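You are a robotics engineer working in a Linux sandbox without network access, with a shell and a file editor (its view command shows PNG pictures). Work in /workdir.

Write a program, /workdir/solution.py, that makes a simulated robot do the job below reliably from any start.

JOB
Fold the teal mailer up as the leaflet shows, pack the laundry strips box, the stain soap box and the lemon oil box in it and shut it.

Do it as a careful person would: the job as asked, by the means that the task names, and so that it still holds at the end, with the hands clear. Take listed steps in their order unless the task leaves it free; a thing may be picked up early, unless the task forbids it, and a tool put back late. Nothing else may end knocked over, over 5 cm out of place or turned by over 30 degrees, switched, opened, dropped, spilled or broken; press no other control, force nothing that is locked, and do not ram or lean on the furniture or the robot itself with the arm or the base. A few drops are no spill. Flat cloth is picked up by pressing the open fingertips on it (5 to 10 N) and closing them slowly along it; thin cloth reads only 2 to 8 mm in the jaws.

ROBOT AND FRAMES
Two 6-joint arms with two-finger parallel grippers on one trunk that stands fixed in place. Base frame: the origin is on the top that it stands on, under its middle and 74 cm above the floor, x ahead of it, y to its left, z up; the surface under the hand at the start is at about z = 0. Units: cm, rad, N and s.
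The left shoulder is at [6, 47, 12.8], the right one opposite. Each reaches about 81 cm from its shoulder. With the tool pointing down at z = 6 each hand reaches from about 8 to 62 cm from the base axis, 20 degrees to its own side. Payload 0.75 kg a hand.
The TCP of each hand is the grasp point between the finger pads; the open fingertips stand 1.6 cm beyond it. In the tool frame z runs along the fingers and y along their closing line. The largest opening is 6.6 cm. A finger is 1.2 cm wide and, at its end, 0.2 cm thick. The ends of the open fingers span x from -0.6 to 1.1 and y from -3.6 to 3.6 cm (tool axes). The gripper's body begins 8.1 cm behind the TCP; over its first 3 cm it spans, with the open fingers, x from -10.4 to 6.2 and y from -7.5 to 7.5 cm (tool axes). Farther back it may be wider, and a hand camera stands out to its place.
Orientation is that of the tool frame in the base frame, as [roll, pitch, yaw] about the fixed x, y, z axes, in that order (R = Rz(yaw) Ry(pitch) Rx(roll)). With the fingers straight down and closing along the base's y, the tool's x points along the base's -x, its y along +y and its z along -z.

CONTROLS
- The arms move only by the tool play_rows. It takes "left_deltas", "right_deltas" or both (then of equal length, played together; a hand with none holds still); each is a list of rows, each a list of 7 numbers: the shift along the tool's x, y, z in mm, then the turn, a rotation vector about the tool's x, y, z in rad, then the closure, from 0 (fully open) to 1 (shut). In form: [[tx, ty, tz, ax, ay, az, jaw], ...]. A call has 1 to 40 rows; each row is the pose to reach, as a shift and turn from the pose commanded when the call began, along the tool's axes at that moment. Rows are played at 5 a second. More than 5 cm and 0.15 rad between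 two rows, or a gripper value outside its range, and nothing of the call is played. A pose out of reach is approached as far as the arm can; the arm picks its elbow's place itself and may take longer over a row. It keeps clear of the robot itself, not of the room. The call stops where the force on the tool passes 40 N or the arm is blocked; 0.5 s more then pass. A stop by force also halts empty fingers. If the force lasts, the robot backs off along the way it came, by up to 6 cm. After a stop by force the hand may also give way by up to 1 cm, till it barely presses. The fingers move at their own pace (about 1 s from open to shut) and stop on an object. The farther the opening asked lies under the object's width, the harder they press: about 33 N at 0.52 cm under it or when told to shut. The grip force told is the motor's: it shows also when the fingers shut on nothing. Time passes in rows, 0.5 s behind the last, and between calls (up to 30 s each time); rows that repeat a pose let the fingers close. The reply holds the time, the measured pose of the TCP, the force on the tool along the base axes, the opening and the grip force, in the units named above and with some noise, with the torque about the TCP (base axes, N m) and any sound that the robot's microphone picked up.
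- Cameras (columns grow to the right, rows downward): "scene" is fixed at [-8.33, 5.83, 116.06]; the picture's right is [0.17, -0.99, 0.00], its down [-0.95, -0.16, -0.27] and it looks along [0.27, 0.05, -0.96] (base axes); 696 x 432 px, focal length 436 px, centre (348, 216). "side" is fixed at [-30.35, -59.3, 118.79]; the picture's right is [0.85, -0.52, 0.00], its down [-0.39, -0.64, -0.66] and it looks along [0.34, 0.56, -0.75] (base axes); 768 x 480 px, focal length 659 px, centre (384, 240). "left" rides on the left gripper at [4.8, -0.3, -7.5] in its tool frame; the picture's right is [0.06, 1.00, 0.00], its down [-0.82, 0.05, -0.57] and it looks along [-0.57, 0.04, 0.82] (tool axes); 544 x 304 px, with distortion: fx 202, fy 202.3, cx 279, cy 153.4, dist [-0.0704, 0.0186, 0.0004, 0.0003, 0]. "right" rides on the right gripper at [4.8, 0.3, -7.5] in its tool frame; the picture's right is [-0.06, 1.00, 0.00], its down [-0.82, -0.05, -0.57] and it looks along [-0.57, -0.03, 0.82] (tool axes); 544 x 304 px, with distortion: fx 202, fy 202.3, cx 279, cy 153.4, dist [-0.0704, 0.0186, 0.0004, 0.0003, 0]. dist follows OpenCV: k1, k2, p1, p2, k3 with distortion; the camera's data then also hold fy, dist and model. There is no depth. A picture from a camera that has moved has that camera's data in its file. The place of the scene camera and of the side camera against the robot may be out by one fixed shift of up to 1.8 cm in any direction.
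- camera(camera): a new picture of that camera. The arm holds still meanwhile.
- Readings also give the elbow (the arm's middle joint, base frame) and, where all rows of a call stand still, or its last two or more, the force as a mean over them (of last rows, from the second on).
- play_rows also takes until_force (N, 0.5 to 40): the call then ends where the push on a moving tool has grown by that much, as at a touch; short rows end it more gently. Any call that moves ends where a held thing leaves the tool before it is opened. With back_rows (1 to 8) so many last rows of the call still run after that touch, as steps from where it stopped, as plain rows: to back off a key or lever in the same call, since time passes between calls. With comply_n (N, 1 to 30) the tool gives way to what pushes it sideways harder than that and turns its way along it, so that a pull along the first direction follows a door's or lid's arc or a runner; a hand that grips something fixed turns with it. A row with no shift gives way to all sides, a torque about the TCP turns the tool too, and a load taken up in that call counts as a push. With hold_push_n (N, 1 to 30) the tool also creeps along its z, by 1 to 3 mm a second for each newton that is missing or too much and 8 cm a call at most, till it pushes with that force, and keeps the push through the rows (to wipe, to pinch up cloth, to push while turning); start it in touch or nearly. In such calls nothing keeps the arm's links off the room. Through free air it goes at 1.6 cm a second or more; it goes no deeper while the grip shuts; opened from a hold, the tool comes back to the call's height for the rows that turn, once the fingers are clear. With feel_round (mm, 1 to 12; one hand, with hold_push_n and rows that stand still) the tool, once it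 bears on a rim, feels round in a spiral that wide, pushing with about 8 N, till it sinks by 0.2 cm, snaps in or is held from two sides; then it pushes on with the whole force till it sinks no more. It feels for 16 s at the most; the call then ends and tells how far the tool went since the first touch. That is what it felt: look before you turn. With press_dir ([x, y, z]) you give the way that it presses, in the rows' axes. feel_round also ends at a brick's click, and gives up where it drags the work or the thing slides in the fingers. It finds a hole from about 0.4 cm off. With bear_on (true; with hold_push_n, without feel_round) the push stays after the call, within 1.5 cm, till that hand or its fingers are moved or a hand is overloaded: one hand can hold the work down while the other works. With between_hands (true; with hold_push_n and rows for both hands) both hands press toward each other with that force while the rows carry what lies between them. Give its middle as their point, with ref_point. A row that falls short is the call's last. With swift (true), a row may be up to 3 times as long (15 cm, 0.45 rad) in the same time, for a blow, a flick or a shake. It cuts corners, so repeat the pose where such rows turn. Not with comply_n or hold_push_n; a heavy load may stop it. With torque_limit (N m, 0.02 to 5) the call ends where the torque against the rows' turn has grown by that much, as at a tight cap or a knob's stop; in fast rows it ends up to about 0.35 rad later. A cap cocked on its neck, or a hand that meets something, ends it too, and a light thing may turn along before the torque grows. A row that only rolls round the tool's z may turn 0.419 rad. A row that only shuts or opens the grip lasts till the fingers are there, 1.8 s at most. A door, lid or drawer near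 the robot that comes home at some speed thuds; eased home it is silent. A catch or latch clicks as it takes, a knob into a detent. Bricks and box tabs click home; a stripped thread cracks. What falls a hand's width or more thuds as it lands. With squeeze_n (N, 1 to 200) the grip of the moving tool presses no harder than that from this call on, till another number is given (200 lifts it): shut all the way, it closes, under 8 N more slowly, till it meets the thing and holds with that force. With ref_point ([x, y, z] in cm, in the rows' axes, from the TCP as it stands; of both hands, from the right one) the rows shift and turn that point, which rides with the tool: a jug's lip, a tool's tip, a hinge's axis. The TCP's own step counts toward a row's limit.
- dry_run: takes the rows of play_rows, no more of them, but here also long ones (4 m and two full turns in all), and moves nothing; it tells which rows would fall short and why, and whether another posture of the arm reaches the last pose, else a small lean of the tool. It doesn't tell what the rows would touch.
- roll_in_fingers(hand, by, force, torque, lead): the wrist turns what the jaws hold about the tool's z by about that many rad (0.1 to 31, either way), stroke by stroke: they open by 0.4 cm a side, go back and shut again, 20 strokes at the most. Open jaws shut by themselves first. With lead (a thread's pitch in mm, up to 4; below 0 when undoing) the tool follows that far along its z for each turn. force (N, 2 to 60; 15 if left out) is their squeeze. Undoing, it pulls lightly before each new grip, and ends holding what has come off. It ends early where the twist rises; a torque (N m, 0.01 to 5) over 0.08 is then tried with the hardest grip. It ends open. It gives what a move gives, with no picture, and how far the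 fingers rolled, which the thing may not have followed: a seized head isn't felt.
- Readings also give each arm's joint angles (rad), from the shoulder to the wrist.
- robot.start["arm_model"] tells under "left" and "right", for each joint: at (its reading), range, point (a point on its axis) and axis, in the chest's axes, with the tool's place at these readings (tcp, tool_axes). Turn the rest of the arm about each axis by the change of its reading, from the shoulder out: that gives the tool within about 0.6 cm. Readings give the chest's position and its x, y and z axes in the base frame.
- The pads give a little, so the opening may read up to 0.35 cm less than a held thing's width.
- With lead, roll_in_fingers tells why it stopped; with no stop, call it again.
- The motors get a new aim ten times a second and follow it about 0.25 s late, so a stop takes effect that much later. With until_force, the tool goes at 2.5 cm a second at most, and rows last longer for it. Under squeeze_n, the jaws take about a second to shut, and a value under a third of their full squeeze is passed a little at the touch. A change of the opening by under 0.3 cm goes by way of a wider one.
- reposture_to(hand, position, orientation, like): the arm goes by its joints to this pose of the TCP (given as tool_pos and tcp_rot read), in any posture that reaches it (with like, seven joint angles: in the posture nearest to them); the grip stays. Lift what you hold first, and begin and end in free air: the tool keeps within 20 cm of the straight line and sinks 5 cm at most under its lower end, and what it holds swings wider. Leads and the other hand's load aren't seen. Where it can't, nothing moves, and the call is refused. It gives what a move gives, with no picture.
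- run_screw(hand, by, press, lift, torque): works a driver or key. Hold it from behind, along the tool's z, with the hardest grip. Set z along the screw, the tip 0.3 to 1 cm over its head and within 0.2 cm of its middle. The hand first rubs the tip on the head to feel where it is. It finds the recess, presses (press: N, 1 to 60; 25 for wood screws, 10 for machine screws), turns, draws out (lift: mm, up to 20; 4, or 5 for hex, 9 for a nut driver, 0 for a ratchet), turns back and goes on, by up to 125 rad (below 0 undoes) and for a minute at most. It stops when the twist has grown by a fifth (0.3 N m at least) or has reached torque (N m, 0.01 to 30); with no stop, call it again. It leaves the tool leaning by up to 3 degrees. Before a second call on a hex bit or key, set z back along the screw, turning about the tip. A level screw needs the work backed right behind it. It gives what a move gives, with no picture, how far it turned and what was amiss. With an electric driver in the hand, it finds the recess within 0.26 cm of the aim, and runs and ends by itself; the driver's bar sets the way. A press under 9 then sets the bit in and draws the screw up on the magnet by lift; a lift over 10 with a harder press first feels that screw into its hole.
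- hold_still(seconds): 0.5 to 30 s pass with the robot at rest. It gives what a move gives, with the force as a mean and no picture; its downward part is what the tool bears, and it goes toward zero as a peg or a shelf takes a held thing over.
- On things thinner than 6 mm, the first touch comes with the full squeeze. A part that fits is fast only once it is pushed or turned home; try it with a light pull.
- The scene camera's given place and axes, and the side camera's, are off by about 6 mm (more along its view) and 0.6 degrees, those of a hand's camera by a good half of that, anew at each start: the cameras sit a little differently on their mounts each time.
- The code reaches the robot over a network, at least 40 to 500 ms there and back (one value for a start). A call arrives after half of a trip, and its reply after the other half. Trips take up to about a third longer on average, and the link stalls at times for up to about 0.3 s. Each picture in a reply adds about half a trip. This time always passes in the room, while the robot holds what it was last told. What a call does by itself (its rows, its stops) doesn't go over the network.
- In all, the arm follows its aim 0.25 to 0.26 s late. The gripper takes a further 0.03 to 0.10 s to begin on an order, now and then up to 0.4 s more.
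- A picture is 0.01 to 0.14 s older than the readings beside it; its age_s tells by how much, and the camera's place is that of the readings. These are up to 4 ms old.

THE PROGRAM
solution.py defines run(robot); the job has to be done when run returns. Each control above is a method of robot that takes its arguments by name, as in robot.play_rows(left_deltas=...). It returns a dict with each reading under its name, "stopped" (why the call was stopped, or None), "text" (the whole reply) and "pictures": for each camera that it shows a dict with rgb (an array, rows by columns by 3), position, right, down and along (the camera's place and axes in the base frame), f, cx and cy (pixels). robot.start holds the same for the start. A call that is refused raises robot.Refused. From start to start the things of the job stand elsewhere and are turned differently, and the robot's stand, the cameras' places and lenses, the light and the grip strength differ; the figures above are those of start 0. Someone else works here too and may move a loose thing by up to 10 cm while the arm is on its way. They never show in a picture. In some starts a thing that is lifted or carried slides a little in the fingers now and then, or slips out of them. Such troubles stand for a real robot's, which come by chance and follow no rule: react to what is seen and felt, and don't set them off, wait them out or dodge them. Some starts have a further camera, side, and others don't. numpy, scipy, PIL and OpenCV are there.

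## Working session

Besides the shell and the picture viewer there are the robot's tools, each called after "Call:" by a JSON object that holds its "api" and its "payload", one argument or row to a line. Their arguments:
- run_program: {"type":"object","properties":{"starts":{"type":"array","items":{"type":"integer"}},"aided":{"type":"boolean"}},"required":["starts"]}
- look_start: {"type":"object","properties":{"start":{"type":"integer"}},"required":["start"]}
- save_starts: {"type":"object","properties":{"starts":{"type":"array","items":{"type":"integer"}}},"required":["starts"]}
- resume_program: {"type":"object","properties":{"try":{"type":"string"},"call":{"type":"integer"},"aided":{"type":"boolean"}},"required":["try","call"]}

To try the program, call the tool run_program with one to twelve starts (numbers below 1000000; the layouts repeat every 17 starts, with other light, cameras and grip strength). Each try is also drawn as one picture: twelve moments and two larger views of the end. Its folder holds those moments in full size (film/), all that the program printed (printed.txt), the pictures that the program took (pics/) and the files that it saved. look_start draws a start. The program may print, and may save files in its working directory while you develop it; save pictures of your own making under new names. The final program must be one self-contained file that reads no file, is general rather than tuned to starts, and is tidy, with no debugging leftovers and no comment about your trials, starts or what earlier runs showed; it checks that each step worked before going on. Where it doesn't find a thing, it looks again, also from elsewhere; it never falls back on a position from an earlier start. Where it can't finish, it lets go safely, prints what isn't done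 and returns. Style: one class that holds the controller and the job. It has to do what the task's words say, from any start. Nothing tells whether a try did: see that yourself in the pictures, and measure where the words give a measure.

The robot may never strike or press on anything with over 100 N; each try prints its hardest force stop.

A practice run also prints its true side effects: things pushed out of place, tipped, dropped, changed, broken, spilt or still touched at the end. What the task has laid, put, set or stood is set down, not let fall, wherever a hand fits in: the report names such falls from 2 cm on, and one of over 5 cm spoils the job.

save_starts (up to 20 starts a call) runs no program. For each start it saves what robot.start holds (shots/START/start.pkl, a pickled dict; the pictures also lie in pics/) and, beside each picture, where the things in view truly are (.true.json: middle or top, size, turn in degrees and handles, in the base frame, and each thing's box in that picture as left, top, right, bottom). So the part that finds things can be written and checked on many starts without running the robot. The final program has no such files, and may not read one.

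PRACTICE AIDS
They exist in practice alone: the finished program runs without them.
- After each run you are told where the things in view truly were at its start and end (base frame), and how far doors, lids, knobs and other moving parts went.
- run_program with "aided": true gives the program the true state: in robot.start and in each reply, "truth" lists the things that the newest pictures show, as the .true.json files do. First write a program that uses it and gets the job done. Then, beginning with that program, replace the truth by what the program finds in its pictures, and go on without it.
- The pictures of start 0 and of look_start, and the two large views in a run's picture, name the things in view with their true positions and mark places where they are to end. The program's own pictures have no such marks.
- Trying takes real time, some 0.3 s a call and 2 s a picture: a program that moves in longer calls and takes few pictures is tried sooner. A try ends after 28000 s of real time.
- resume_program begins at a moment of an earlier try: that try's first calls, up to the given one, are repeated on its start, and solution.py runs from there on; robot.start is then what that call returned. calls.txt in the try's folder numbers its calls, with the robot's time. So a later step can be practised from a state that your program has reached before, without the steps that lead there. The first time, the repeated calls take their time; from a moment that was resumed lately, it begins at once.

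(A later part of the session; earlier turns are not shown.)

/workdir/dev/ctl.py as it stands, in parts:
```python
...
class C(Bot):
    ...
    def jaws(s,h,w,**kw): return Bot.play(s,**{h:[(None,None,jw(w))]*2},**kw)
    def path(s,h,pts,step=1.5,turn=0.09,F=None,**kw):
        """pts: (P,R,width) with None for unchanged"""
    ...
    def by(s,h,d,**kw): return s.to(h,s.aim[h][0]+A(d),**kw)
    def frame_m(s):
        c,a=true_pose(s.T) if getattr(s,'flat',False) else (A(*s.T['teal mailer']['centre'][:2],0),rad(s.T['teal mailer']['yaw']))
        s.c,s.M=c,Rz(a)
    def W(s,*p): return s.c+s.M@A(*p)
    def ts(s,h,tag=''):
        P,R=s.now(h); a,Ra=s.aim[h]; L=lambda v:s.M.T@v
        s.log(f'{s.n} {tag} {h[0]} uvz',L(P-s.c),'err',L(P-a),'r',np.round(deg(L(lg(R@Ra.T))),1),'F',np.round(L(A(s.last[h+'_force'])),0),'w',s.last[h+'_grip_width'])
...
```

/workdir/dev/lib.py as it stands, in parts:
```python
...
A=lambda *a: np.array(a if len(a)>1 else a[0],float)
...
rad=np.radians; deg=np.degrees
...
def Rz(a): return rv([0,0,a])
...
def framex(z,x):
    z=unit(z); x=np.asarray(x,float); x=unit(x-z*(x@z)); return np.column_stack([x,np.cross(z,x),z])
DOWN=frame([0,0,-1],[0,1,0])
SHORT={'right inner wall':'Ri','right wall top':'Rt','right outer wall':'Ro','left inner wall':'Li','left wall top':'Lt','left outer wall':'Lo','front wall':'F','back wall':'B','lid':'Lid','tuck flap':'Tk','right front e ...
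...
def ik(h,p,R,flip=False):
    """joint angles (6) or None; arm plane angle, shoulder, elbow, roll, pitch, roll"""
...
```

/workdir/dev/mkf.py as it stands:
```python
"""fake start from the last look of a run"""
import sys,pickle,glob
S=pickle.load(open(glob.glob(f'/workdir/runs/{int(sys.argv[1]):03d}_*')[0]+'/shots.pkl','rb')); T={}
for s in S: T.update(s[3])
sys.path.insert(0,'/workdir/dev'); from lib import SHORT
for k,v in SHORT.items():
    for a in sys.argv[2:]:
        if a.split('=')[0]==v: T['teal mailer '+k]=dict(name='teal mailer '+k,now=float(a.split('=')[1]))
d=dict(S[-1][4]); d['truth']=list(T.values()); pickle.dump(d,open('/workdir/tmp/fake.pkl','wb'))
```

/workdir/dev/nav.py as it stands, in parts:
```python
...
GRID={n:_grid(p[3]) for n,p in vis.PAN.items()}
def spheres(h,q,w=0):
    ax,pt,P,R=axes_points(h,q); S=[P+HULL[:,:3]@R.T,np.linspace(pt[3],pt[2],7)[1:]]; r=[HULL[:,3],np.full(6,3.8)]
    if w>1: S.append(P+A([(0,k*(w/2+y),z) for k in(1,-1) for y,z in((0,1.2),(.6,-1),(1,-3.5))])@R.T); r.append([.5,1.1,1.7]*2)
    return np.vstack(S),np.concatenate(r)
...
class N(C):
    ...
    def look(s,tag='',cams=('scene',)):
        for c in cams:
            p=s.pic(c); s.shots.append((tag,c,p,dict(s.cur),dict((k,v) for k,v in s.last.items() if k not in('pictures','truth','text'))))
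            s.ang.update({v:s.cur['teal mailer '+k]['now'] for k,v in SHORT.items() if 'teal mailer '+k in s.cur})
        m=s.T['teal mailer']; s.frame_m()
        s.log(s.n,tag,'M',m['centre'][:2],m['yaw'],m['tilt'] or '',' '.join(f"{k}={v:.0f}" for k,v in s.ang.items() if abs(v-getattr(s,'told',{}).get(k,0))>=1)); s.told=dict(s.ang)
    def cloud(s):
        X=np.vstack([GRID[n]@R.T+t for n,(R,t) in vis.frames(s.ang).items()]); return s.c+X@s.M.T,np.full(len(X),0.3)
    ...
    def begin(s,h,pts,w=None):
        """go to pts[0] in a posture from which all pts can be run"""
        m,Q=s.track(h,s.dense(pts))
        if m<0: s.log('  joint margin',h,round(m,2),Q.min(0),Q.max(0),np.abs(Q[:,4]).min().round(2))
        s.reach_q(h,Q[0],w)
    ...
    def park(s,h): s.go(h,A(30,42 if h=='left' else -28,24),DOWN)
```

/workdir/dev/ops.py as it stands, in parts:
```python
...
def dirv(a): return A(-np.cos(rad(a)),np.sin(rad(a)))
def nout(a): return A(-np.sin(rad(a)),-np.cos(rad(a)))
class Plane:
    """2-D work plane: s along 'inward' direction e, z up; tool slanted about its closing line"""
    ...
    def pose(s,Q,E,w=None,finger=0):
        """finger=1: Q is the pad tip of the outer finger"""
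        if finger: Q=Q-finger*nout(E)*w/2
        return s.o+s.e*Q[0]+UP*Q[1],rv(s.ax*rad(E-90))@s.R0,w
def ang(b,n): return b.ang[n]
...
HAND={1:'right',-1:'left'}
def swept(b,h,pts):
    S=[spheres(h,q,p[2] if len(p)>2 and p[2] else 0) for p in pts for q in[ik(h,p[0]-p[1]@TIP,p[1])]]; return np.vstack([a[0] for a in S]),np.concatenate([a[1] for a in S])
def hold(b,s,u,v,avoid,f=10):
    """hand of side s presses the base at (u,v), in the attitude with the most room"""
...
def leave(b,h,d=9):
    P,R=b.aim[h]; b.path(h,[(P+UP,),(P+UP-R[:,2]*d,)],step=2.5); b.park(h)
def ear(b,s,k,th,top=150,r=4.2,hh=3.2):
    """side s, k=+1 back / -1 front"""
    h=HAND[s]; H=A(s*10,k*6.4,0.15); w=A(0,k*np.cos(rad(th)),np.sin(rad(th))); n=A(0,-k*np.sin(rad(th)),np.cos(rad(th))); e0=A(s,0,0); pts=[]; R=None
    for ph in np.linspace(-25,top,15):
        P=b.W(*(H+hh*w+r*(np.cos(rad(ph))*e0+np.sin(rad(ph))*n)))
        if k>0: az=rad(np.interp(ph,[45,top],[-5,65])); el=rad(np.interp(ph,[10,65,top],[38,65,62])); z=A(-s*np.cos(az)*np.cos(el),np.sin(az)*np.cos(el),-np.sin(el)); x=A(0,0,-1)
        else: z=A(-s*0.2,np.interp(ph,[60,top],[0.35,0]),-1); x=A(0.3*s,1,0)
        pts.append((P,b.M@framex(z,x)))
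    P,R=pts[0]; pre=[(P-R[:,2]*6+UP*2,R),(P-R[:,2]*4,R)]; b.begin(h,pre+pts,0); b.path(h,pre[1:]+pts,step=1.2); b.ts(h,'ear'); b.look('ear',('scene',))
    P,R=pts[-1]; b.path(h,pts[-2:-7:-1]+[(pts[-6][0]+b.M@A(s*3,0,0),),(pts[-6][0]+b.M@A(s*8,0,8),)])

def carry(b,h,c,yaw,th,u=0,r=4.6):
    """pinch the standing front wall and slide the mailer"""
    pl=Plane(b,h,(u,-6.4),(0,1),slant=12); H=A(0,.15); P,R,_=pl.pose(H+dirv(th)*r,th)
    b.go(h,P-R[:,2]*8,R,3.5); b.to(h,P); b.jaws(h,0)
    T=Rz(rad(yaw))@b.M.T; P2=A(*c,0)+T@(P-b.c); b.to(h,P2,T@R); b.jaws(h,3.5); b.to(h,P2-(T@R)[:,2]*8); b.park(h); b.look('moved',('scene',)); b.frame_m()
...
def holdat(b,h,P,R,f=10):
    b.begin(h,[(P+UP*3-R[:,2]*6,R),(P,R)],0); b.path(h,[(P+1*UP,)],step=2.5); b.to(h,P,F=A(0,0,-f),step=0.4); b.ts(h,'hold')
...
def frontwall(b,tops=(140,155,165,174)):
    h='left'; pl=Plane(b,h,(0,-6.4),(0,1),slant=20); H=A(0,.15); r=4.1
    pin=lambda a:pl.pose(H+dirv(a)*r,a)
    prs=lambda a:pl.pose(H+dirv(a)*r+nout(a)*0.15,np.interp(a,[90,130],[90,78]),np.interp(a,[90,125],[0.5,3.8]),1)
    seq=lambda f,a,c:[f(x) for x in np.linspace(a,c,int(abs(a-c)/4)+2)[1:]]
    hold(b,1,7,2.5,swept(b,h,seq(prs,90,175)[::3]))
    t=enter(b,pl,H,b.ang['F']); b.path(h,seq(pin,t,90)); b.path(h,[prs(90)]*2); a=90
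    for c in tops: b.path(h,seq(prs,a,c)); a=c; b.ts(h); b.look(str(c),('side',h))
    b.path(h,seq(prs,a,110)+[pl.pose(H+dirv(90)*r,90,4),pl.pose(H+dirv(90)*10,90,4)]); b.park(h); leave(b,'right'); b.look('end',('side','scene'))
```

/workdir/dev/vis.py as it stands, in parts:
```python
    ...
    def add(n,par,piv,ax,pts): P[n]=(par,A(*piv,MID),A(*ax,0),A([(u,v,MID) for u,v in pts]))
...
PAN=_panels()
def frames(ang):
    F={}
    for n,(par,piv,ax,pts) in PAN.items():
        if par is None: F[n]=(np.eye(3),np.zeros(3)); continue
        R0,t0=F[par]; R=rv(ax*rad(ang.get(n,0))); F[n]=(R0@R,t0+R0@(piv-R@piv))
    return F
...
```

View /workdir/tmp/v.png

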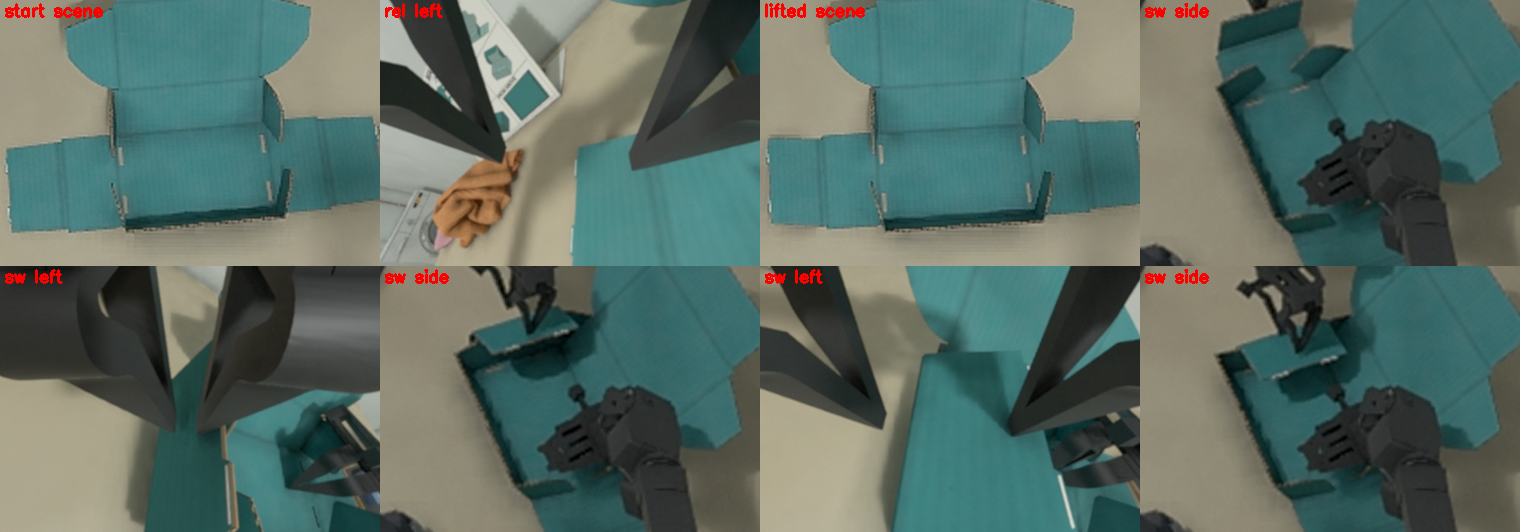

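```bash
cd /workdir; python - <<'E'
import pickle,sys; sys.path.insert(0,'dev')
from lib import *
S=pickle.load(open('runs/029_start2/shots.pkl','rb'))
for tag,cam,p,tr,last in S:
    if cam!='side' and tag!='end': continue
    m=tr.get('teal mailer'); 
    if m is None: continue
    c=A(m['centre']); M=Rz(rad(m['yaw']))
    l=tr.get('teal mailer lid')
    print(tag,cam,last['time_s'],{v:tr['teal mailer '+k]['now'] for k,v in SHORT.items() if 'teal mailer '+k in tr and v in('B','Lid','Tk','F','eRB','eLB')}, M.T@(A(l['centre'])-c) if l else None)
E
grep -h "truly" -r runs/029_start2/printed.txt | head -3; ls runs/029_start2
```

```text
start side 87.1 {'F': 56.4, 'B': 57.7, 'eRB': 0.0, 'eLB': 0.0} None
100 side 108.3 {'B': 98.2, 'Lid': 1.8, 'Tk': 0.0, 'eRB': 0.0} [-0.07  4.29 13.1 ]
140 side 111.3 {'F': 27.0, 'B': 138.4, 'Lid': 5.7, 'Tk': -45.4, 'eRB': -5.3} [ 0.06 -3.99  8.3 ]
152 side 113.4 {'F': 26.4, 'B': 143.9, 'Lid': 13.6, 'Tk': -63.2, 'eRB': -16.9} [-0.01 -5.15  6.5 ]
162 side 115.2 {'F': 25.7, 'B': 145.0, 'Lid': 40.1, 'Tk': -94.8} [-0.03 -5.68  3.5 ]
170 side 116.5 {'F': 17.5, 'B': 145.4, 'Lid': 44.1, 'Tk': -100.7} [-0.03 -5.68  2.7 ]
176 side 117.7 {'F': 14.5, 'B': 145.5, 'Lid': 45.4, 'Tk': -110.0} [-0.13 -6.11  1.6 ]
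end side 129.6 {'Tk': -48.3, 'eLB': -8.4} None
end scene 129.6 {'Tk': -48.3, 'eLB': -8.4} None
140 side 146.8 {'F': -0.3, 'B': 147.1, 'Lid': 49.7, 'Tk': -78.1, 'eRB': -23.3} [ 0.19 -5.53  2.1 ]
155 side 148.5 {'F': -0.1, 'B': 146.9, 'Lid': 50.0, 'Tk': -89.9, 'eRB': -22.0} [ 0.09 -5.57  2.1 ]
165 side 150.0 {'F': -0.1, 'B': 146.8, 'Lid': 50.0, 'Tk': -98.2, 'eRB': -22.1} [ 0.06 -5.48  2.1 ]
174 side 151.4 {'F': -0.0, 'B': 146.8, 'Lid': 50.0, 'Tk': -105.1, 'eRB': -21.9} [-0.04 -5.52  2.1 ]
end side 162.8 {'F': 9.8, 'Lid': 27.6, 'Tk': -41.5, 'eLB': -12.8} [-0.03  2.82 12.4 ]
end scene 162.8 {'F': 9.8, 'Lid': 27.6, 'Tk': -41.5, 'eLB': -12.8} [-0.03  2.82 12.4 ]
calls.txt
film
film.png
log.txt
pics
printed.txt
shots.pkl
solution.py
state.pkl
```

```bash
cd /workdir; cat runs/027_start2/log.txt | head -50; cat runs/026_start2/log.txt | head -20; cat > dev/exp.py <<'E'
from ops import *
def go(b):
    L='left'; b.look('start',('side','scene'))
    pl=Plane(b,L,(2,-6.4),(0,1),slant=22); H=A(0,.15); b.path(L,[pl.pose(H+dirv(46)*4.1,46)]); b.jaws(L,2.6); b.path(L,[pl.pose(H+dirv(25)*7.5+A(0,1),46),pl.pose(H+dirv(25)*9+A(0,5),46)])
    b.park(L); b.look('free',('scene',L))
    frontwall(b)
E
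python dev/fake.py
```

```text
1 start M [22.3, 14.1] -103.0  F=70 B=52 eLF=-1
10 moved M [26.9, 10.9] -91.0  
14 hold l uvz [-5.11 -0.04  0.81] err [-0.11 -0.04  0.26] r [ 0.1 -0.3 -0.2] F [-10.  -5.  21.] w 0.0
16 ear r uvz [6.37 6.73 4.  ] err [0.01 0.02 0.03] r [ 0.   0.1 -0. ] F [ 6. -4. -1.] w 0.0
17 ear M [27.0, 10.8] -91.0  eRB=151
20 ear r uvz [ 6.44 -5.19  3.89] err [0.07 0.35 0.01] r [ 0.2  0.1 -0.2] F [ 6. -2.  0.] w 0.0
21 ear M [27.0, 10.8] -91.0  F=60 eRB=77 eRF=146
26 done M [27.0, 10.8] -91.0  
29 hold r uvz [5.55 1.41 0.53] err [ 0.55  1.41 -0.02] r [-0.1  0.1 -1.5] F [ 4.  2. 16.] w 0.0
31 ear l uvz [-6.44  6.84  4.01] err [-0.07  0.13  0.04] r [0.2 0.1 0.2] F [-4. -2. -0.] w 0.0
32 ear M [26.9, 10.9] -91.0  F=72 B=54 eLB=160 eRF=75
35 ear l uvz [-6.47 -5.32  3.89] err [-0.11  0.08  0.04] r [ 0.  -0.1 -0.2] F [-4. -1. -0.] w 0.0
36 ear M [26.9, 11.0] -91.0  F=74 eLF=155 eLB=83 eRF=73
41 done M [26.6, 11.0] -92.0  eLF=79
1 start M ([25.6, 13.7, 0.2], -99.0, 0) eLF=-2 eLB=73 wL=40
10 moved M ([25.6, 13.7, 0.2], -99.0, 0) eLF=-2 eLB=73 wL=40
14 hold l uvz [-4.96  0.07  0.81] err [0.04 0.07 0.26] r [ 0.4 -0.3  0.2] F [-7. -4. 21.] w 0.0
   16 right hand out of reach, approached as far as the arm can row 22 (row 22: joint 4, 6 at its end (1 is at the shoulder); short by 0.5 cm and 0.087 rad)
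16 ear r uvz [11.1   5.2   5.15] err [ 4.73 -1.45  1.18] r [-2.3 -1.8 50.7] F [ 6. -2. -0.] w 0.0
17 ear M ([25.6, 13.6, 0.2], -99.0, 0) F=54 B=53 eLF=-2 eRB=80 eLB=73
22 done M ([25.5, 13.6, 0.2], -99.0, 0) eLF=-2 eLB=73 wL=40
25 hold r uvz [5.05 0.02 0.51] err [ 0.05  0.02 -0.04] r [-0.   0.   0.4] F [ 2. -1. 17.] w 0.0
27 ear l uvz [-6.33 -5.49  3.96] err [0.04 0.03 0.08] r [-0.1 -0.1 -0.1] F [-3. -2. -1.] w 0.0
28 ear M ([26.2, 13.4, 0.2], -101.0, 0) F=53 B=55 eRF=-1 eLF=-4 eRB=39 eLB=72
33 done M ([26.1, 13.4, 0.2], -101.0, 0) eLF=-4 eLB=72 wL=40
  hold 1.6 (32, 0, 120)
 calls 34
11 right table -0.4; 13 left F (-0.9, 2)
```

Call:
{"api": "resume_program", "payload": {
  "try": "024_start2",
  "call": 75,
  "aided": true
}}

```text
start 2: the program ran to its end; ended at 127 s after 34 calls; force stops 0; side effects: none; picture: runs/030_start2/film.png
truly, at the start (base frame, cm): teal mailer middle [10.8, 20.3, 0.2], turned -111.0 degrees; laundry strips box middle [27.7, -22.1, 1.7], turned -76.0 degrees; teal mailer inside top [11.2, 20.2, 0.3], turned -111.0 degrees; stain soap box middle [18.9, -24.3, 1.8], turned -76.0 degrees; lemon oil box middle [10.7, -26.4, 1.8], turned -76.0 degrees; teal mailer tuck flap middle [38.0, 9.8, 0.2], turned to -0.0 degrees (shut 90.0, open 0.0); teal mailer lid middle [29.2, 13.2, 0.2], turned to -0.0 degrees (shut 90.0, open 0.0); teal mailer right lid wing middle [25.0, 2.1, 0.2], turned to 0.0 degrees (shut 90.0, open 0.0); teal mailer left lid wing middle [33.6, 24.2, 0.2], turned to 0.0 degrees (shut 90.0, open 0.0); teal mailer back wall middle [20.1, 16.7, 0.2], turned to -0.0 degrees (shut 90.0, open 0.0); small black board middle [19.2, -24.3, 0.5], turned -76.0 degrees; teal mailer right back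 ear middle [15.3, 4.8, 0.2], turned to 0.0 degrees (shut 90.0, open 0.0); teal mailer left back ear middle [24.6, 28.8, 0.2], turned to 0.0 degrees (shut 90.0, open 0.0); teal mailer right outer wall middle [5.8, 7.4, 0.2], turned to 0.0 degrees (shut 90.0, open 0.0); teal mailer left outer wall middle [15.9, 33.3, 0.2], turned to 0.0 degrees (shut 90.0, open 0.0); teal mailer right wall top middle [4.4, 3.8, 0.2], turned to 0.0 degrees (shut 90.0, open 0.0)
truly, at the end (base frame, cm): teal mailer middle [22.9, 14.2, 0.2], turned -103.0 degrees; laundry strips box middle [27.7, -22.1, 1.7], turned -76.0 degrees; teal mailer inside top [23.3, 14.1, 0.3], turned -103.0 degrees; stain soap box middle [18.9, -24.3, 1.8], turned -76.0 degrees; lemon oil box middle [10.7, -26.4, 1.8], turned -76.0 degrees; teal mailer left lid wing middle [38.8, 22.6, 11.6], turned to 0.3 degrees (shut 90.0, open 0.0); teal mailer left inner wall middle [28.0, 35.2, 0.2], turned to -0.1 degrees (shut 90.0, open 0.0); small black board middle [19.2, -24.3, 0.5], turned -76.0 degrees; teal mailer left wall top middle [27.1, 31.5, 0.2], turned to -0.0 degrees (shut 90.0, open 0.0); teal mailer left back ear middle [33.9, 24.8, 3.1], turned to 0.0 degrees (shut 90.0, open 0.0); teal mailer left outer wall middle [26.2, 27.7, 0.2], turned to 0.1 degrees (shut 90.0, open 0.0); teal mailer left front ear middle [16.8, 28.9, 1.7], turned to 0.3 degrees (shut 90.0, open 0.0); orange t-shirt middle [33.6, 62.3, 3.1]; teal mailer right lid wing middle [33.2, -0.5, 11.6], turned to 0.7 degrees (shut 90.0, open 0.0); teal mailer tuck flap middle [40.8, 9.9, 19.5], turned to 0.0 degrees (shut 90.0, open 0.0); teal mailer lid middle [36.0, 11.1, 11.5], turned to 0.0 degrees (shut 90.0, open 0.0)
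truly, parts that move: teal mailer tuck flap turns from 90 (shut) to 0 (open) degrees: -0 at the start, -0 to -0 on the way, 0 at the end; teal mailer lid turns from 90 (shut) to 0 (open) degrees: -0 at the start, -0 to -0 on the way, 0 at the end; teal mailer right lid wing turns from 90 (shut) to 0 (open) degrees: 0 at the start, 0 to 0.7 on the way, 0.7 at the end; teal mailer left lid wing turns from 90 (shut) to 0 (open) degrees: 0 at the start, 0 to 0.3 on the way, 0.3 at the end; teal mailer back wall turns from 90 (shut) to 0 (open) degrees: -0 at the start, -0 to 58.4 on the way, 58.4 at the end; teal mailer right back ear turns from 90 (shut) to 0 (open) degrees: 0 at the start, 0 to 0 on the way, 0 at the end; teal mailer left back ear turns from 90 (shut) to 0 (open) degrees: 0 at the start, 0 to 0 on the way, 0 at the end; teal mailer right outer wall turns from 90 (shut) to 0 (open) degrees: 0 at the start, 0 to 0.1 on the way, 0.1 at the end
```

```bash
cd /workdir; python dev/view.py -i 4: -s 50 -n 5 -w 300
```

```text
/workdir/runs/030_start2
2 start M [22.1, 14.4] -103.0  F=56 B=58
8 free M [23.0, 14.2] -103.0  
  hold 1.6 (32, 0, 120)
11 hold r uvz [7.21 2.57 0.31] err [ 0.21  0.07 -0.24] r [-0.  -0.5  0. ] F [ 3.  1. 14.] w 0.0
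17  l uvz [-0.1  -1.58  3.19] err [-0.1  -0.08 -0.1 ] r [-0.2 -0.1 -0.1] F [-1. -3.  1.] w 3.78
19 140 M [23.0, 14.3] -103.0  F=27
20  l uvz [ 0.15 -0.81  2.42] err [0.05 0.05 0.01] r [0.1 0.1 0.1] F [-1. -2.  1.] w 3.78
22 155 M [23.0, 14.3] -103.0  
23  l uvz [ 0.3  -0.37  1.88] err [0.2  0.23 0.12] r [ 0.4 -0.4  0. ] F [-1. -1.  1.] w 3.78
25 165 M [23.0, 14.3] -103.0  
26  l uvz [ 0.27 -0.35  1.25] err [0.17 0.11 0.13] r [ 0.2 -0.4 -0.3] F [-0. -1.  4.] w 3.81
28 174 M [23.0, 14.3] -103.0  
34 end M [22.9, 14.2] -103.0  
```

View /workdir/tmp/v.png

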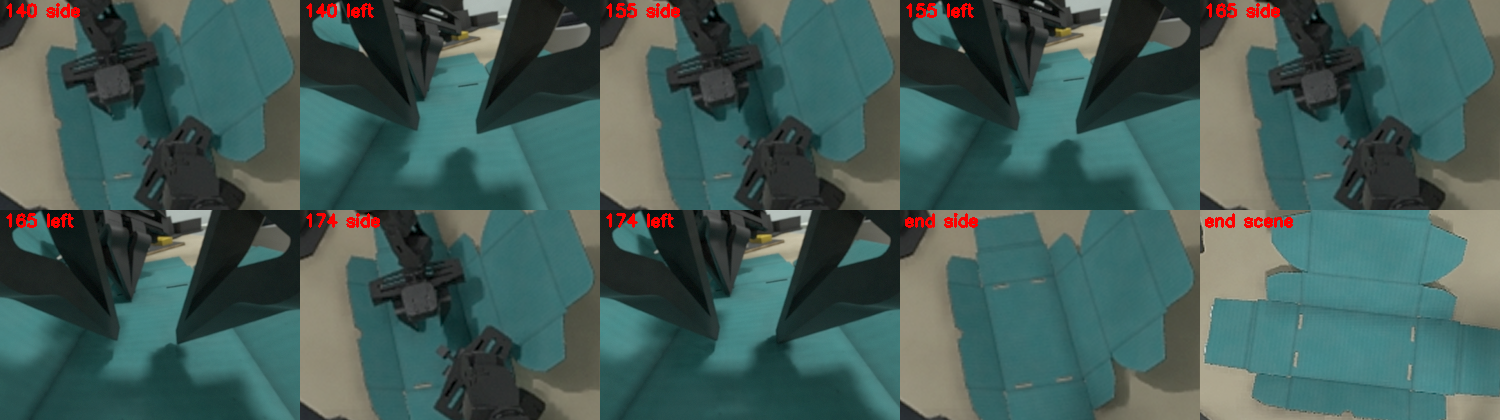

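```bash
cd /workdir; python - <<'E'
s=open('dev/nav.py').read()
s=s.replace("""        for c in cams:
            p=s.pic(c);""","""        T={}
        for c in cams:
            p=s.pic(c); T.update(s.cur);""")
s=s.replace("""        m=s.T['teal mailer']; s.frame_m()
""","""        m=s.T['teal mailer']; s.frame_m(); s.infer(T)
""")
s=s.replace("""    def cloud(s):""","""    def infer(s,T):
        seen={v:T['teal mailer '+k] for k,v in SHORT.items() if 'teal mailer '+k in T}; hid=set()
        for n in seen:
            while n!='base':
                if n not in seen: hid.add(n)
                n=vis.PAN[n][0]
        hid=sorted(hid)
        if not hid: return
        def f(x):
            Fr=vis.frames({**s.ang,**dict(zip(hid,x))}); return np.r_[np.concatenate([s.c+s.M@(Fr[n][0]@CEN[n]+Fr[n][1])-t['centre'] for n,t in seen.items()]),0.002*(x-x0)]
        x0=A([s.ang.get(n,0.) for n in hid]); s.ang.update(zip(hid,vis.least_squares(f,x0).x))
    def cloud(s):""")
s=s.replace("def spheres(","""CEN={'F':(0,-9.85),'B':(0,9.96),'Lid':(0,19.74),'Tk':(0,29.17)}
for g,n in((1,'R'),(-1,'L')): CEN.update({n+'o':(g*13.88,0),n+'t':(g*17.75,0),n+'i':(g*21.61,0),'w'+n:(g*11.87,19.8),'e'+n+'B':(g*12.87,9.8),'e'+n+'F':(g*12.87,-9.8)})
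CEN={k:A(*v,.15) for k,v in CEN.items()}
def spheres(""",1)
open('dev/nav.py','w').write(s)
s=open('dev/ops.py').read()
s=s.replace("pl=Plane(b,h,(0,-6.4),(0,1),slant=20); H=A(0,.15); r=4.1","pl=Plane(b,h,(-2.5,-6.4),(0,1),slant=20); H=A(0,.15); r=4.1")
open('dev/ops.py','w').write(s)
E
cat > dev/exp.py <<'E'
from ops import *
def go(b):
    b.look('start',('side','scene'))
    frontwall(b)
E
```

```text
(no output)
```

Call:
{"api": "resume_program", "payload": {
  "try": "030_start2",
  "call": 83,
  "aided": true
}}

```text
start 2: the program ran to its end; ended at 129 s after 28 calls; force stops 2, the hardest at 40 N; side effects: none; picture: runs/031_start2/film.png
truly, at the start (base frame, cm): teal mailer middle [10.8, 20.3, 0.2], turned -111.0 degrees; laundry strips box middle [27.7, -22.1, 1.7], turned -76.0 degrees; teal mailer inside top [11.2, 20.2, 0.3], turned -111.0 degrees; stain soap box middle [18.9, -24.3, 1.8], turned -76.0 degrees; lemon oil box middle [10.7, -26.4, 1.8], turned -76.0 degrees; teal mailer tuck flap middle [38.0, 9.8, 0.2], turned to -0.0 degrees (shut 90.0, open 0.0); teal mailer lid middle [29.2, 13.2, 0.2], turned to -0.0 degrees (shut 90.0, open 0.0); teal mailer right lid wing middle [25.0, 2.1, 0.2], turned to 0.0 degrees (shut 90.0, open 0.0); teal mailer left lid wing middle [33.6, 24.2, 0.2], turned to 0.0 degrees (shut 90.0, open 0.0); teal mailer back wall middle [20.1, 16.7, 0.2], turned to -0.0 degrees (shut 90.0, open 0.0); small black board middle [19.2, -24.3, 0.5], turned -76.0 degrees; teal mailer right back ear middle [15.3, 4.8, 0.2], turned to 0.0 degrees (shut 90.0, open 0.0); teal mailer left back ear middle [24.6, 28.8, 0.2], turned to 0.0 degrees (shut 90.0, open 0.0); teal mailer right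 outer wall middle [5.8, 7.4, 0.2], turned to 0.0 degrees (shut 90.0, open 0.0); teal mailer left outer wall middle [15.9, 33.3, 0.2], turned to 0.0 degrees (shut 90.0, open 0.0); teal mailer right wall top middle [4.4, 3.8, 0.2], turned to 0.0 degrees (shut 90.0, open 0.0)
truly, at the end (base frame, cm): teal mailer middle [26.0, 13.1, 0.2], turned -115.0 degrees; laundry strips box middle [27.7, -22.1, 1.7], turned -76.0 degrees; teal mailer inside top [26.3, 13.0, 0.3], turned -115.0 degrees; stain soap box middle [18.9, -24.3, 1.8], turned -76.0 degrees; lemon oil box middle [10.7, -26.4, 1.8], turned -76.0 degrees; teal mailer left front ear middle [24.5, 28.0, 3.4], turned to -1.2 degrees (shut 90.0, open 0.0); teal mailer left inner wall middle [35.1, 32.7, 0.2], turned to -0.1 degrees (shut 90.0, open 0.0); small black board middle [19.2, -24.3, 0.5], turned -76.0 degrees; teal mailer left wall top middle [33.5, 29.3, 0.2], turned to -0.0 degrees (shut 90.0, open 0.0); teal mailer right lid wing middle [33.0, -3.2, 11.7], turned to 0.7 degrees (shut 90.0, open 0.0); teal mailer left outer wall middle [31.8, 25.7, 0.2], turned to 0.0 degrees (shut 90.0, open 0.0); teal mailer left lid wing middle [43.0, 18.3, 11.6], turned to 0.3 degrees (shut 90.0, open 0.0); orange t-shirt middle [33.6, 62.3, 3.1]; teal mailer left back ear middle [38.8, 21.4, 3.1], turned to 0.0 degrees (shut 90.0, open 0.0); teal mailer right back ear middle [27.9, -2.0, 3.1], turned to 0.0 degrees (shut 90.0, open 0.0); teal mailer front wall middle [19.1, 16.3, 3.5], turned to 70.4 degrees (shut 90.0, open 0.0)
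truly, parts that move: teal mailer tuck flap turns from 90 (shut) to 0 (open) degrees: -0 at the start, -0 to -0 on the way, 0 at the end; teal mailer lid turns from 90 (shut) to 0 (open) degrees: -0 at the start, -0.1 to -0 on the way, -0.1 at the end; teal mailer right lid wing turns from 90 (shut) to 0 (open) degrees: 0 at the start, 0 to 0.7 on the way, 0.7 at the end; teal mailer left lid wing turns from 90 (shut) to 0 (open) degrees: 0 at the start, 0 to 0.3 on the way, 0.3 at the end; teal mailer back wall turns from 90 (shut) to 0 (open) degrees: -0 at the start, -0 to 59 on the way, 59 at the end; teal mailer right back ear turns from 90 (shut) to 0 (open) degrees: 0 at the start, 0 to 0 on the way, 0 at the end; teal mailer left back ear turns from 90 (shut) to 0 (open) degrees: 0 at the start, 0 to 0 on the way, 0 at the end; teal mailer right outer wall turns from 90 (shut) to 0 (open) degrees: 0 at the start, 0 to 0.3 on the way, 0.1 at the end
```

```bash
cd /workdir; python dev/view.py -i 2: -s 50 -n 5 -w 300
```

```text
/workdir/runs/031_start2
2 start M [23.0, 14.2] -103.0  B=60 F=27 Lid=-3
  hold 1.6 (32, 30, 320)
5 hold r uvz [7.21 2.73 0.23] err [ 0.21  0.23 -0.32] r [-0.  -0.5 -0.1] F [ 1. -1. 15.] w 0.0
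11  l uvz [-2.19 -2.02  3.27] err [ 0.31 -0.53 -0.02] r [-0.6 -0.  -0.4] F [-3. -6.  6.] w 3.79
13 140 M [23.9, 14.1] -107.0  B=58 F=126 Lid=0
14  l uvz [-1.87 -2.6   3.06] err [ 0.4  -0.65  0.65] r [-0.1 -0.4 -1.4] F [-15. -20.  28.] w 3.91
16 155 M [24.1, 14.0] -108.0  F=132 eRF=-18
  STOPPED 17 play_rows stopped in row 2 (left hand): the force on the tool passed its limit at 40 N (the readings are from after the stop); the commanded pose is now the measured one
17  l uvz [-1.81 -2.72  3.12] err [0. 0. 0.] r [0. 0. 0.] F [-3. -4.  3.] w 4.19
19 165 M [24.2, 14.0] -108.0  F=131 eRF=-9
  STOPPED 20 play_rows stopped in row 4 (left hand): the force on the tool passed its limit at 40 N (the readings are from after the stop); the commanded pose is now the measured one
20  l uvz [-1.6  -1.71  3.02] err [0. 0. 0.] r [0. 0. 0.] F [-1. -2.  6.] w 4.26
22 174 M [24.9, 13.4] -111.0  eLF=-1 F=134
28 end M [26.0, 13.1] -115.0  B=60 F=70 Lid=-2
```

View /workdir/tmp/v.png

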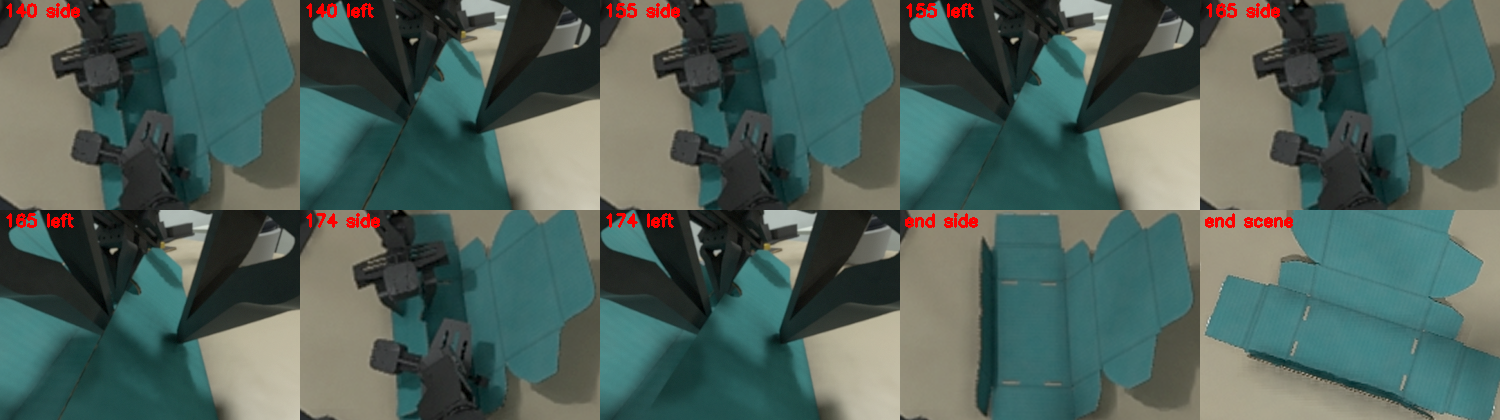

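```bash
cd /workdir; cat >> dev/ops.py <<'E'
def flatten(b,h='left',tops=(130,145,158,168,177),r=4.8,u=0,slant=20):
    pl=Plane(b,h,(u,-6.4),(0,1),slant=slant); H=A(0,.15); a=b.ang['F']-22
    prs=lambda a:pl.pose(H+dirv(a)*r+nout(a)*0.3,np.clip(a-30,48,85),0)
    seq=lambda a,c:[prs(x) for x in np.linspace(a,c,int(abs(a-c)/5)+2)[1:]]
    hold(b,1,7,2.5,swept(b,h,seq(a,177)[::3]),f=17)
    P,R,_=prs(a); pre=[(P-pl.e*3+UP*6,R,0),(P-pl.e*2,R,0),(P,R,0)]; b.begin(h,pre+seq(a,177),0); b.path(h,pre[1:])
    for c in tops: b.path(h,seq(a,c)); a=c; b.ts(h); b.look(str(c),('side',h))
    b.path(h,seq(a,70)); b.by(h,-pl.e*2+UP*7); b.park(h); leave(b,'right'); b.look('end',('side','scene'))
E
cat > dev/exp.py <<'E'
from ops import *
def go(b):
    b.look('start',('side','scene'))
    flatten(b)
E
python dev/mkf.py 31 F=70 B=59 Lid=0 eRF=0; python dev/fake.py
```

```text
  hold 1.5 (32, 0, 100)
  joint margin left -0.04 [-1.62 -0.47  2.16 -0.47  0.18 -1.09] [-0.91  0.16  2.75  1.89  0.72  1.47] 0.18
 calls 30
5 right table -1.6; 5 right base (-1.0, 2); 5 right Ro (-1.0, 2); 9 left q [-1.2  -0.2   2.52  0.25  0.17  0.69]; 24 left q [-1.36 -0.21  2.67  1.73  0.22 -0.83]
```

Call:
{"api": "resume_program", "payload": {
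  "try": "031_start2",
  "call": 111,
  "aided": true
}}

```text
start 2: the program ran to its end; ended at 164 s after 30 calls; force stops 3, the hardest at 45 N; side effects: none; picture: runs/032_start2/film.png
truly, at the start (base frame, cm): teal mailer middle [10.8, 20.3, 0.2], turned -111.0 degrees; laundry strips box middle [27.7, -22.1, 1.7], turned -76.0 degrees; teal mailer inside top [11.2, 20.2, 0.3], turned -111.0 degrees; stain soap box middle [18.9, -24.3, 1.8], turned -76.0 degrees; lemon oil box middle [10.7, -26.4, 1.8], turned -76.0 degrees; teal mailer tuck flap middle [38.0, 9.8, 0.2], turned to -0.0 degrees (shut 90.0, open 0.0); teal mailer lid middle [29.2, 13.2, 0.2], turned to -0.0 degrees (shut 90.0, open 0.0); teal mailer right lid wing middle [25.0, 2.1, 0.2], turned to 0.0 degrees (shut 90.0, open 0.0); teal mailer left lid wing middle [33.6, 24.2, 0.2], turned to 0.0 degrees (shut 90.0, open 0.0); teal mailer back wall middle [20.1, 16.7, 0.2], turned to -0.0 degrees (shut 90.0, open 0.0); small black board middle [19.2, -24.3, 0.5], turned -76.0 degrees; teal mailer right back ear middle [15.3, 4.8, 0.2], turned to 0.0 degrees (shut 90.0, open 0.0); teal mailer left back ear middle [24.6, 28.8, 0.2], turned to 0.0 degrees (shut 90.0, open 0.0); teal mailer right outer wall middle [5.8, 7.4, 0.2], turned to 0.0 degrees (shut 90.0, open 0.0); teal mailer left outer wall middle [15.9, 33.3, 0.2], turned to 0.0 degrees (shut 90.0, open 0.0); teal mailer right wall top middle [4.4, 3.8, 0.2], turned to 0.0 degrees (shut 90.0, open 0.0)
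truly, at the end (base frame, cm): teal mailer middle [26.8, 12.7, 0.2], turned -115.0 degrees; laundry strips box middle [27.7, -22.1, 1.7], turned -76.0 degrees; teal mailer inside top [27.2, 12.5, 0.3], turned -115.0 degrees; stain soap box middle [18.9, -24.3, 1.8], turned -76.0 degrees; lemon oil box middle [10.7, -26.4, 1.8], turned -76.0 degrees; teal mailer left front ear middle [24.7, 27.2, 3.6], turned to -38.9 degrees (shut 90.0, open 0.0); small black board middle [19.2, -24.3, 0.5], turned -76.0 degrees; teal mailer left inner wall middle [36.0, 32.3, 0.2], turned to -0.1 degrees (shut 90.0, open 0.0); teal mailer right lid wing middle [33.8, -3.7, 11.7], turned to 0.7 degrees (shut 90.0, open 0.0); teal mailer left wall top middle [34.4, 28.8, 0.2], turned to -0.1 degrees (shut 90.0, open 0.0); teal mailer left outer wall middle [32.7, 25.3, 0.2], turned to 0.1 degrees (shut 90.0, open 0.0); orange t-shirt middle [33.6, 62.3, 3.1]; teal mailer left lid wing middle [43.9, 17.8, 11.7], turned to 0.3 degrees (shut 90.0, open 0.0); teal mailer left back ear middle [39.7, 20.9, 3.1], turned to 0.0 degrees (shut 90.0, open 0.0); teal mailer right back ear middle [28.7, -2.4, 3.1], turned to 0.0 degrees (shut 90.0, open 0.0); teal mailer right inner wall middle [17.7, -6.9, 0.2], turned to -0.1 degrees (shut 90.0, open 0.0)
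truly, parts that move: teal mailer tuck flap turns from 90 (shut) to 0 (open) degrees: -0 at the start, -0 to -0 on the way, 0 at the end; teal mailer lid turns from 90 (shut) to 0 (open) degrees: -0 at the start, -0.1 to -0 on the way, -0.1 at the end; teal mailer right lid wing turns from 90 (shut) to 0 (open) degrees: 0 at the start, 0 to 0.7 on the way, 0.7 at the end; teal mailer left lid wing turns from 90 (shut) to 0 (open) degrees: 0 at the start, 0 to 0.3 on the way, 0.3 at the end; teal mailer back wall turns from 90 (shut) to 0 (open) degrees: -0 at the start, -0 to 59.3 on the way, 59.3 at the end; teal mailer right back ear turns from 90 (shut) to 0 (open) degrees: 0 at the start, 0 to 0 on the way, 0 at the end; teal mailer left back ear turns from 90 (shut) to 0 (open) degrees: 0 at the start, 0 to 0 on the way, 0 at the end; teal mailer right outer wall turns from 90 (shut) to 0 (open) degrees: 0 at the start, 0 to 0.5 on the way, 0.1 at the end
```

```bash
cd /workdir; python dev/view.py -i 4: -s 50 -n 5 -w 300
```

```text
/workdir/runs/032_start2
2 start M [25.1, 13.4] -113.0  eLF=-2 B=59 F=77 Ro=-4 Rt=10
  hold 1.3 (32, 0, 320)
5 hold r uvz [7.21 2.72 0.34] err [ 0.21  0.22 -0.21] r [ 0.4 -0.6  0.1] F [ 5. -1. 24.] w 0.0
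9  l uvz [ 0.27 -3.73  4.02] err [ 0.27 -0.18 -0.  ] r [-0.5 -0.2 -0.4] F [-1. -5.  3.] w 0.01
11 130 M [25.1, 13.5] -113.0  F=132 Ro=0 Rt=-0 eRF=-13
12  l uvz [ 0.37 -3.02  3.36] err [ 0.28 -0.41  0.21] r [-0.5 -0.1 -0.2] F [ -6. -11.  11.] w 0.01
14 145 M [25.1, 13.5] -113.0  eLF=-20 F=144 eRF=-22
15  l uvz [ 0.35 -2.58  2.74] err [ 0.26 -0.56  0.51] r [-0.4 -0.3 -0.4] F [-11. -16.  21.] w 0.01
17 158 M [25.1, 13.5] -113.0  eLF=-56 F=156 eRF=-56
18  l uvz [ 0.35 -2.29  2.11] err [ 0.26 -0.56  0.67] r [-0.5 -0.5 -0.4] F [-14. -21.  28.] w 0.01
20 168 M [25.1, 13.5] -113.0  eLF=-79 F=162 eRF=-79
  STOPPED 21 play_rows stopped in row 2 (left hand): the force on the tool passed its limit at 45 N (the readings are from after the stop); the commanded pose is now the measured one
21  l uvz [ 0.41 -2.25  2.28] err [0. 0. 0.] r [0. 0. 0.] F [-3. -4. 10.] w 0.01
23 177 M [25.2, 13.4] -113.0  eLF=-75 F=160 eRF=-75
30 end M [26.8, 12.7] -115.0  eLF=-39 F=93
```

View /workdir/tmp/v.png

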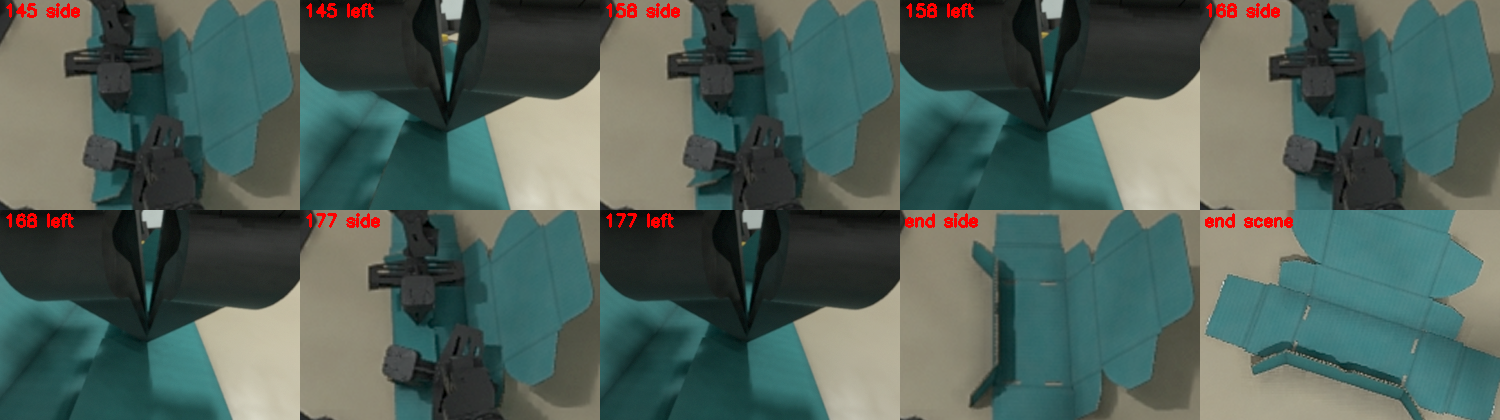

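```bash
cd /workdir; python - <<'E'
s=open('dev/ops.py').read()
s=s.replace("def ear(b,s,k,th,top=150,r=4.2,hh=3.2):","def ear(b,s,k,th,top=150,r=4.2,hh=3.2,e00=0):").replace("for ph in np.linspace(-25,top,15):","for ph in np.linspace(e00-25,top,17):")
open('dev/ops.py','w').write(s)
E
cat > dev/exp.py <<'E'
from ops import *
def go(b):
    b.look('start',('side','scene'))
    carry(b,'left',(27,11),-90,b.ang['F'],u=-2.5)
    for s in(1,-1):
        h=HAND[s]; P=b.W(s*8,0,4); av=np.vstack([spheres(h,ik(h,P+b.M@A(0,k*6,0),DOWN))[0] for k in(1,-1)]); av=(av,np.full(len(av),3.5))
        o=HAND[-s]; holdat(b,o,b.W(-s*14,0,0.55),b.M@framex((s*0.45,0,-0.9),(0,0,-1)),f=12)
        ear(b,s,1,b.ang['B'],top=158); ear(b,s,-1,min(90,b.ang['F']),top=160,e00=-40); b.park(h); leave(b,o); b.look('done',('scene','side'))
E
python dev/mkf.py 32 F=92 B=59 Lid=0 eRF=-39 eLF=-39; python dev/fake.py
```

```text
  joint margin right -0.1 [ 0.95  0.04  1.12 -0.51  0.12 -2.75] [1.31 0.73 2.34 2.63 1.2  1.47] 0.12
 calls 44
5 left F (-1.1, 2); 6 left F (-1.1, 2); 7 left F (-0.5, 2); 8 left F (-0.3, 2); 15 left table -0.1; 17 right eRB (-0.2, 2); 17 right q [ 1.1   0.24  2.01  0.33  0.23 -0.39]; 31 right table -0.4; 33 left eLB (-1.0, 2); 37 left eLF (-1.1, 2); 37 left F (-0.2, 3); 39 left q [-0.46 -0.27  2.21 -0.22  0.9   2.93]
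```

Call:
{"api": "resume_program", "payload": {
  "try": "032_start2",
  "call": 141,
  "aided": true
}}

```text
start 2: the program ran to its end; ended at 251 s after 44 calls; force stops 2, the hardest at 48 N; side effects: none; picture: runs/033_start2/film.png
truly, at the start (base frame, cm): teal mailer middle [10.8, 20.3, 0.2], turned -111.0 degrees; laundry strips box middle [27.7, -22.1, 1.7], turned -76.0 degrees; teal mailer inside top [11.2, 20.2, 0.3], turned -111.0 degrees; stain soap box middle [18.9, -24.3, 1.8], turned -76.0 degrees; lemon oil box middle [10.7, -26.4, 1.8], turned -76.0 degrees; teal mailer tuck flap middle [38.0, 9.8, 0.2], turned to -0.0 degrees (shut 90.0, open 0.0); teal mailer lid middle [29.2, 13.2, 0.2], turned to -0.0 degrees (shut 90.0, open 0.0); teal mailer right lid wing middle [25.0, 2.1, 0.2], turned to 0.0 degrees (shut 90.0, open 0.0); teal mailer left lid wing middle [33.6, 24.2, 0.2], turned to 0.0 degrees (shut 90.0, open 0.0); teal mailer back wall middle [20.1, 16.7, 0.2], turned to -0.0 degrees (shut 90.0, open 0.0); small black board middle [19.2, -24.3, 0.5], turned -76.0 degrees; teal mailer right back ear middle [15.3, 4.8, 0.2], turned to 0.0 degrees (shut 90.0, open 0.0); teal mailer left back ear middle [24.6, 28.8, 0.2], turned to 0.0 degrees (shut 90.0, open 0.0); teal mailer right outer wall middle [5.8, 7.4, 0.2], turned to 0.0 degrees (shut 90.0, open 0.0); teal mailer left outer wall middle [15.9, 33.3, 0.2], turned to 0.0 degrees (shut 90.0, open 0.0); teal mailer right wall top middle [4.4, 3.8, 0.2], turned to 0.0 degrees (shut 90.0, open 0.0)
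truly, at the end (base frame, cm): teal mailer middle [31.2, 13.3, 0.2], turned -85.0 degrees; laundry strips box middle [27.7, -22.2, 1.7], turned -76.0 degrees; teal mailer inside top [31.6, 13.3, 0.3], turned -85.0 degrees; stain soap box middle [18.9, -24.4, 1.8], turned -76.0 degrees; lemon oil box middle [10.7, -26.5, 1.8], turned -76.0 degrees; teal mailer left lid wing middle [44.2, 26.4, 11.1], turned to 0.2 degrees (shut 90.0, open 0.0); teal mailer left inner wall middle [29.2, 34.8, 0.3], turned to 0.5 degrees (shut 90.0, open 0.0); small black board middle [19.2, -24.3, 0.5], turned -76.0 degrees; teal mailer left wall top middle [29.6, 31.0, 0.2], turned to 0.9 degrees (shut 90.0, open 0.0); teal mailer left back ear middle [36.2, 24.0, 4.6], turned to 84.6 degrees (shut 90.0, open 0.0); teal mailer left front ear middle [25.7, 25.0, 3.5], turned to 40.8 degrees (shut 90.0, open 0.0); teal mailer left outer wall middle [29.9, 27.1, 0.2], turned to -0.0 degrees (shut 90.0, open 0.0); orange t-shirt middle [33.6, 62.3, 3.1]; teal mailer right inner wall middle [33.2, -8.3, 0.3], turned to 0.7 degrees (shut 90.0, open 0.0); teal mailer lid middle [45.3, 14.6, 11.0], turned to -0.8 degrees (shut 90.0, open 0.0); teal mailer tuck flap middle [50.8, 15.1, 18.7], turned to 0.0 degrees (shut 90.0, open 0.0)
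truly, parts that move: teal mailer tuck flap turns from 90 (shut) to 0 (open) degrees: -0 at the start, -0 to -0 on the way, 0 at the end; teal mailer lid turns from 90 (shut) to 0 (open) degrees: -0 at the start, -0.8 to -0 on the way, -0.8 at the end; teal mailer right lid wing turns from 90 (shut) to 0 (open) degrees: 0 at the start, 0 to 0.7 on the way, 0.6 at the end; teal mailer left lid wing turns from 90 (shut) to 0 (open) degrees: 0 at the start, 0 to 0.3 on the way, 0.2 at the end; teal mailer back wall turns from 90 (shut) to 0 (open) degrees: -0 at the start, -0 to 59.5 on the way, 55 at the end; teal mailer right back ear turns from 90 (shut) to 0 (open) degrees: 0 at the start, 0 to 156.7 on the way, 80.4 at the end; teal mailer left back ear turns from 90 (shut) to 0 (open) degrees: 0 at the start, 0 to 164.2 on the way, 84.6 at the end; teal mailer right outer wall turns from 90 (shut) to 0 (open) degrees: 0 at the start, -0.1 to 1.7 on the way, -0 at the end
```

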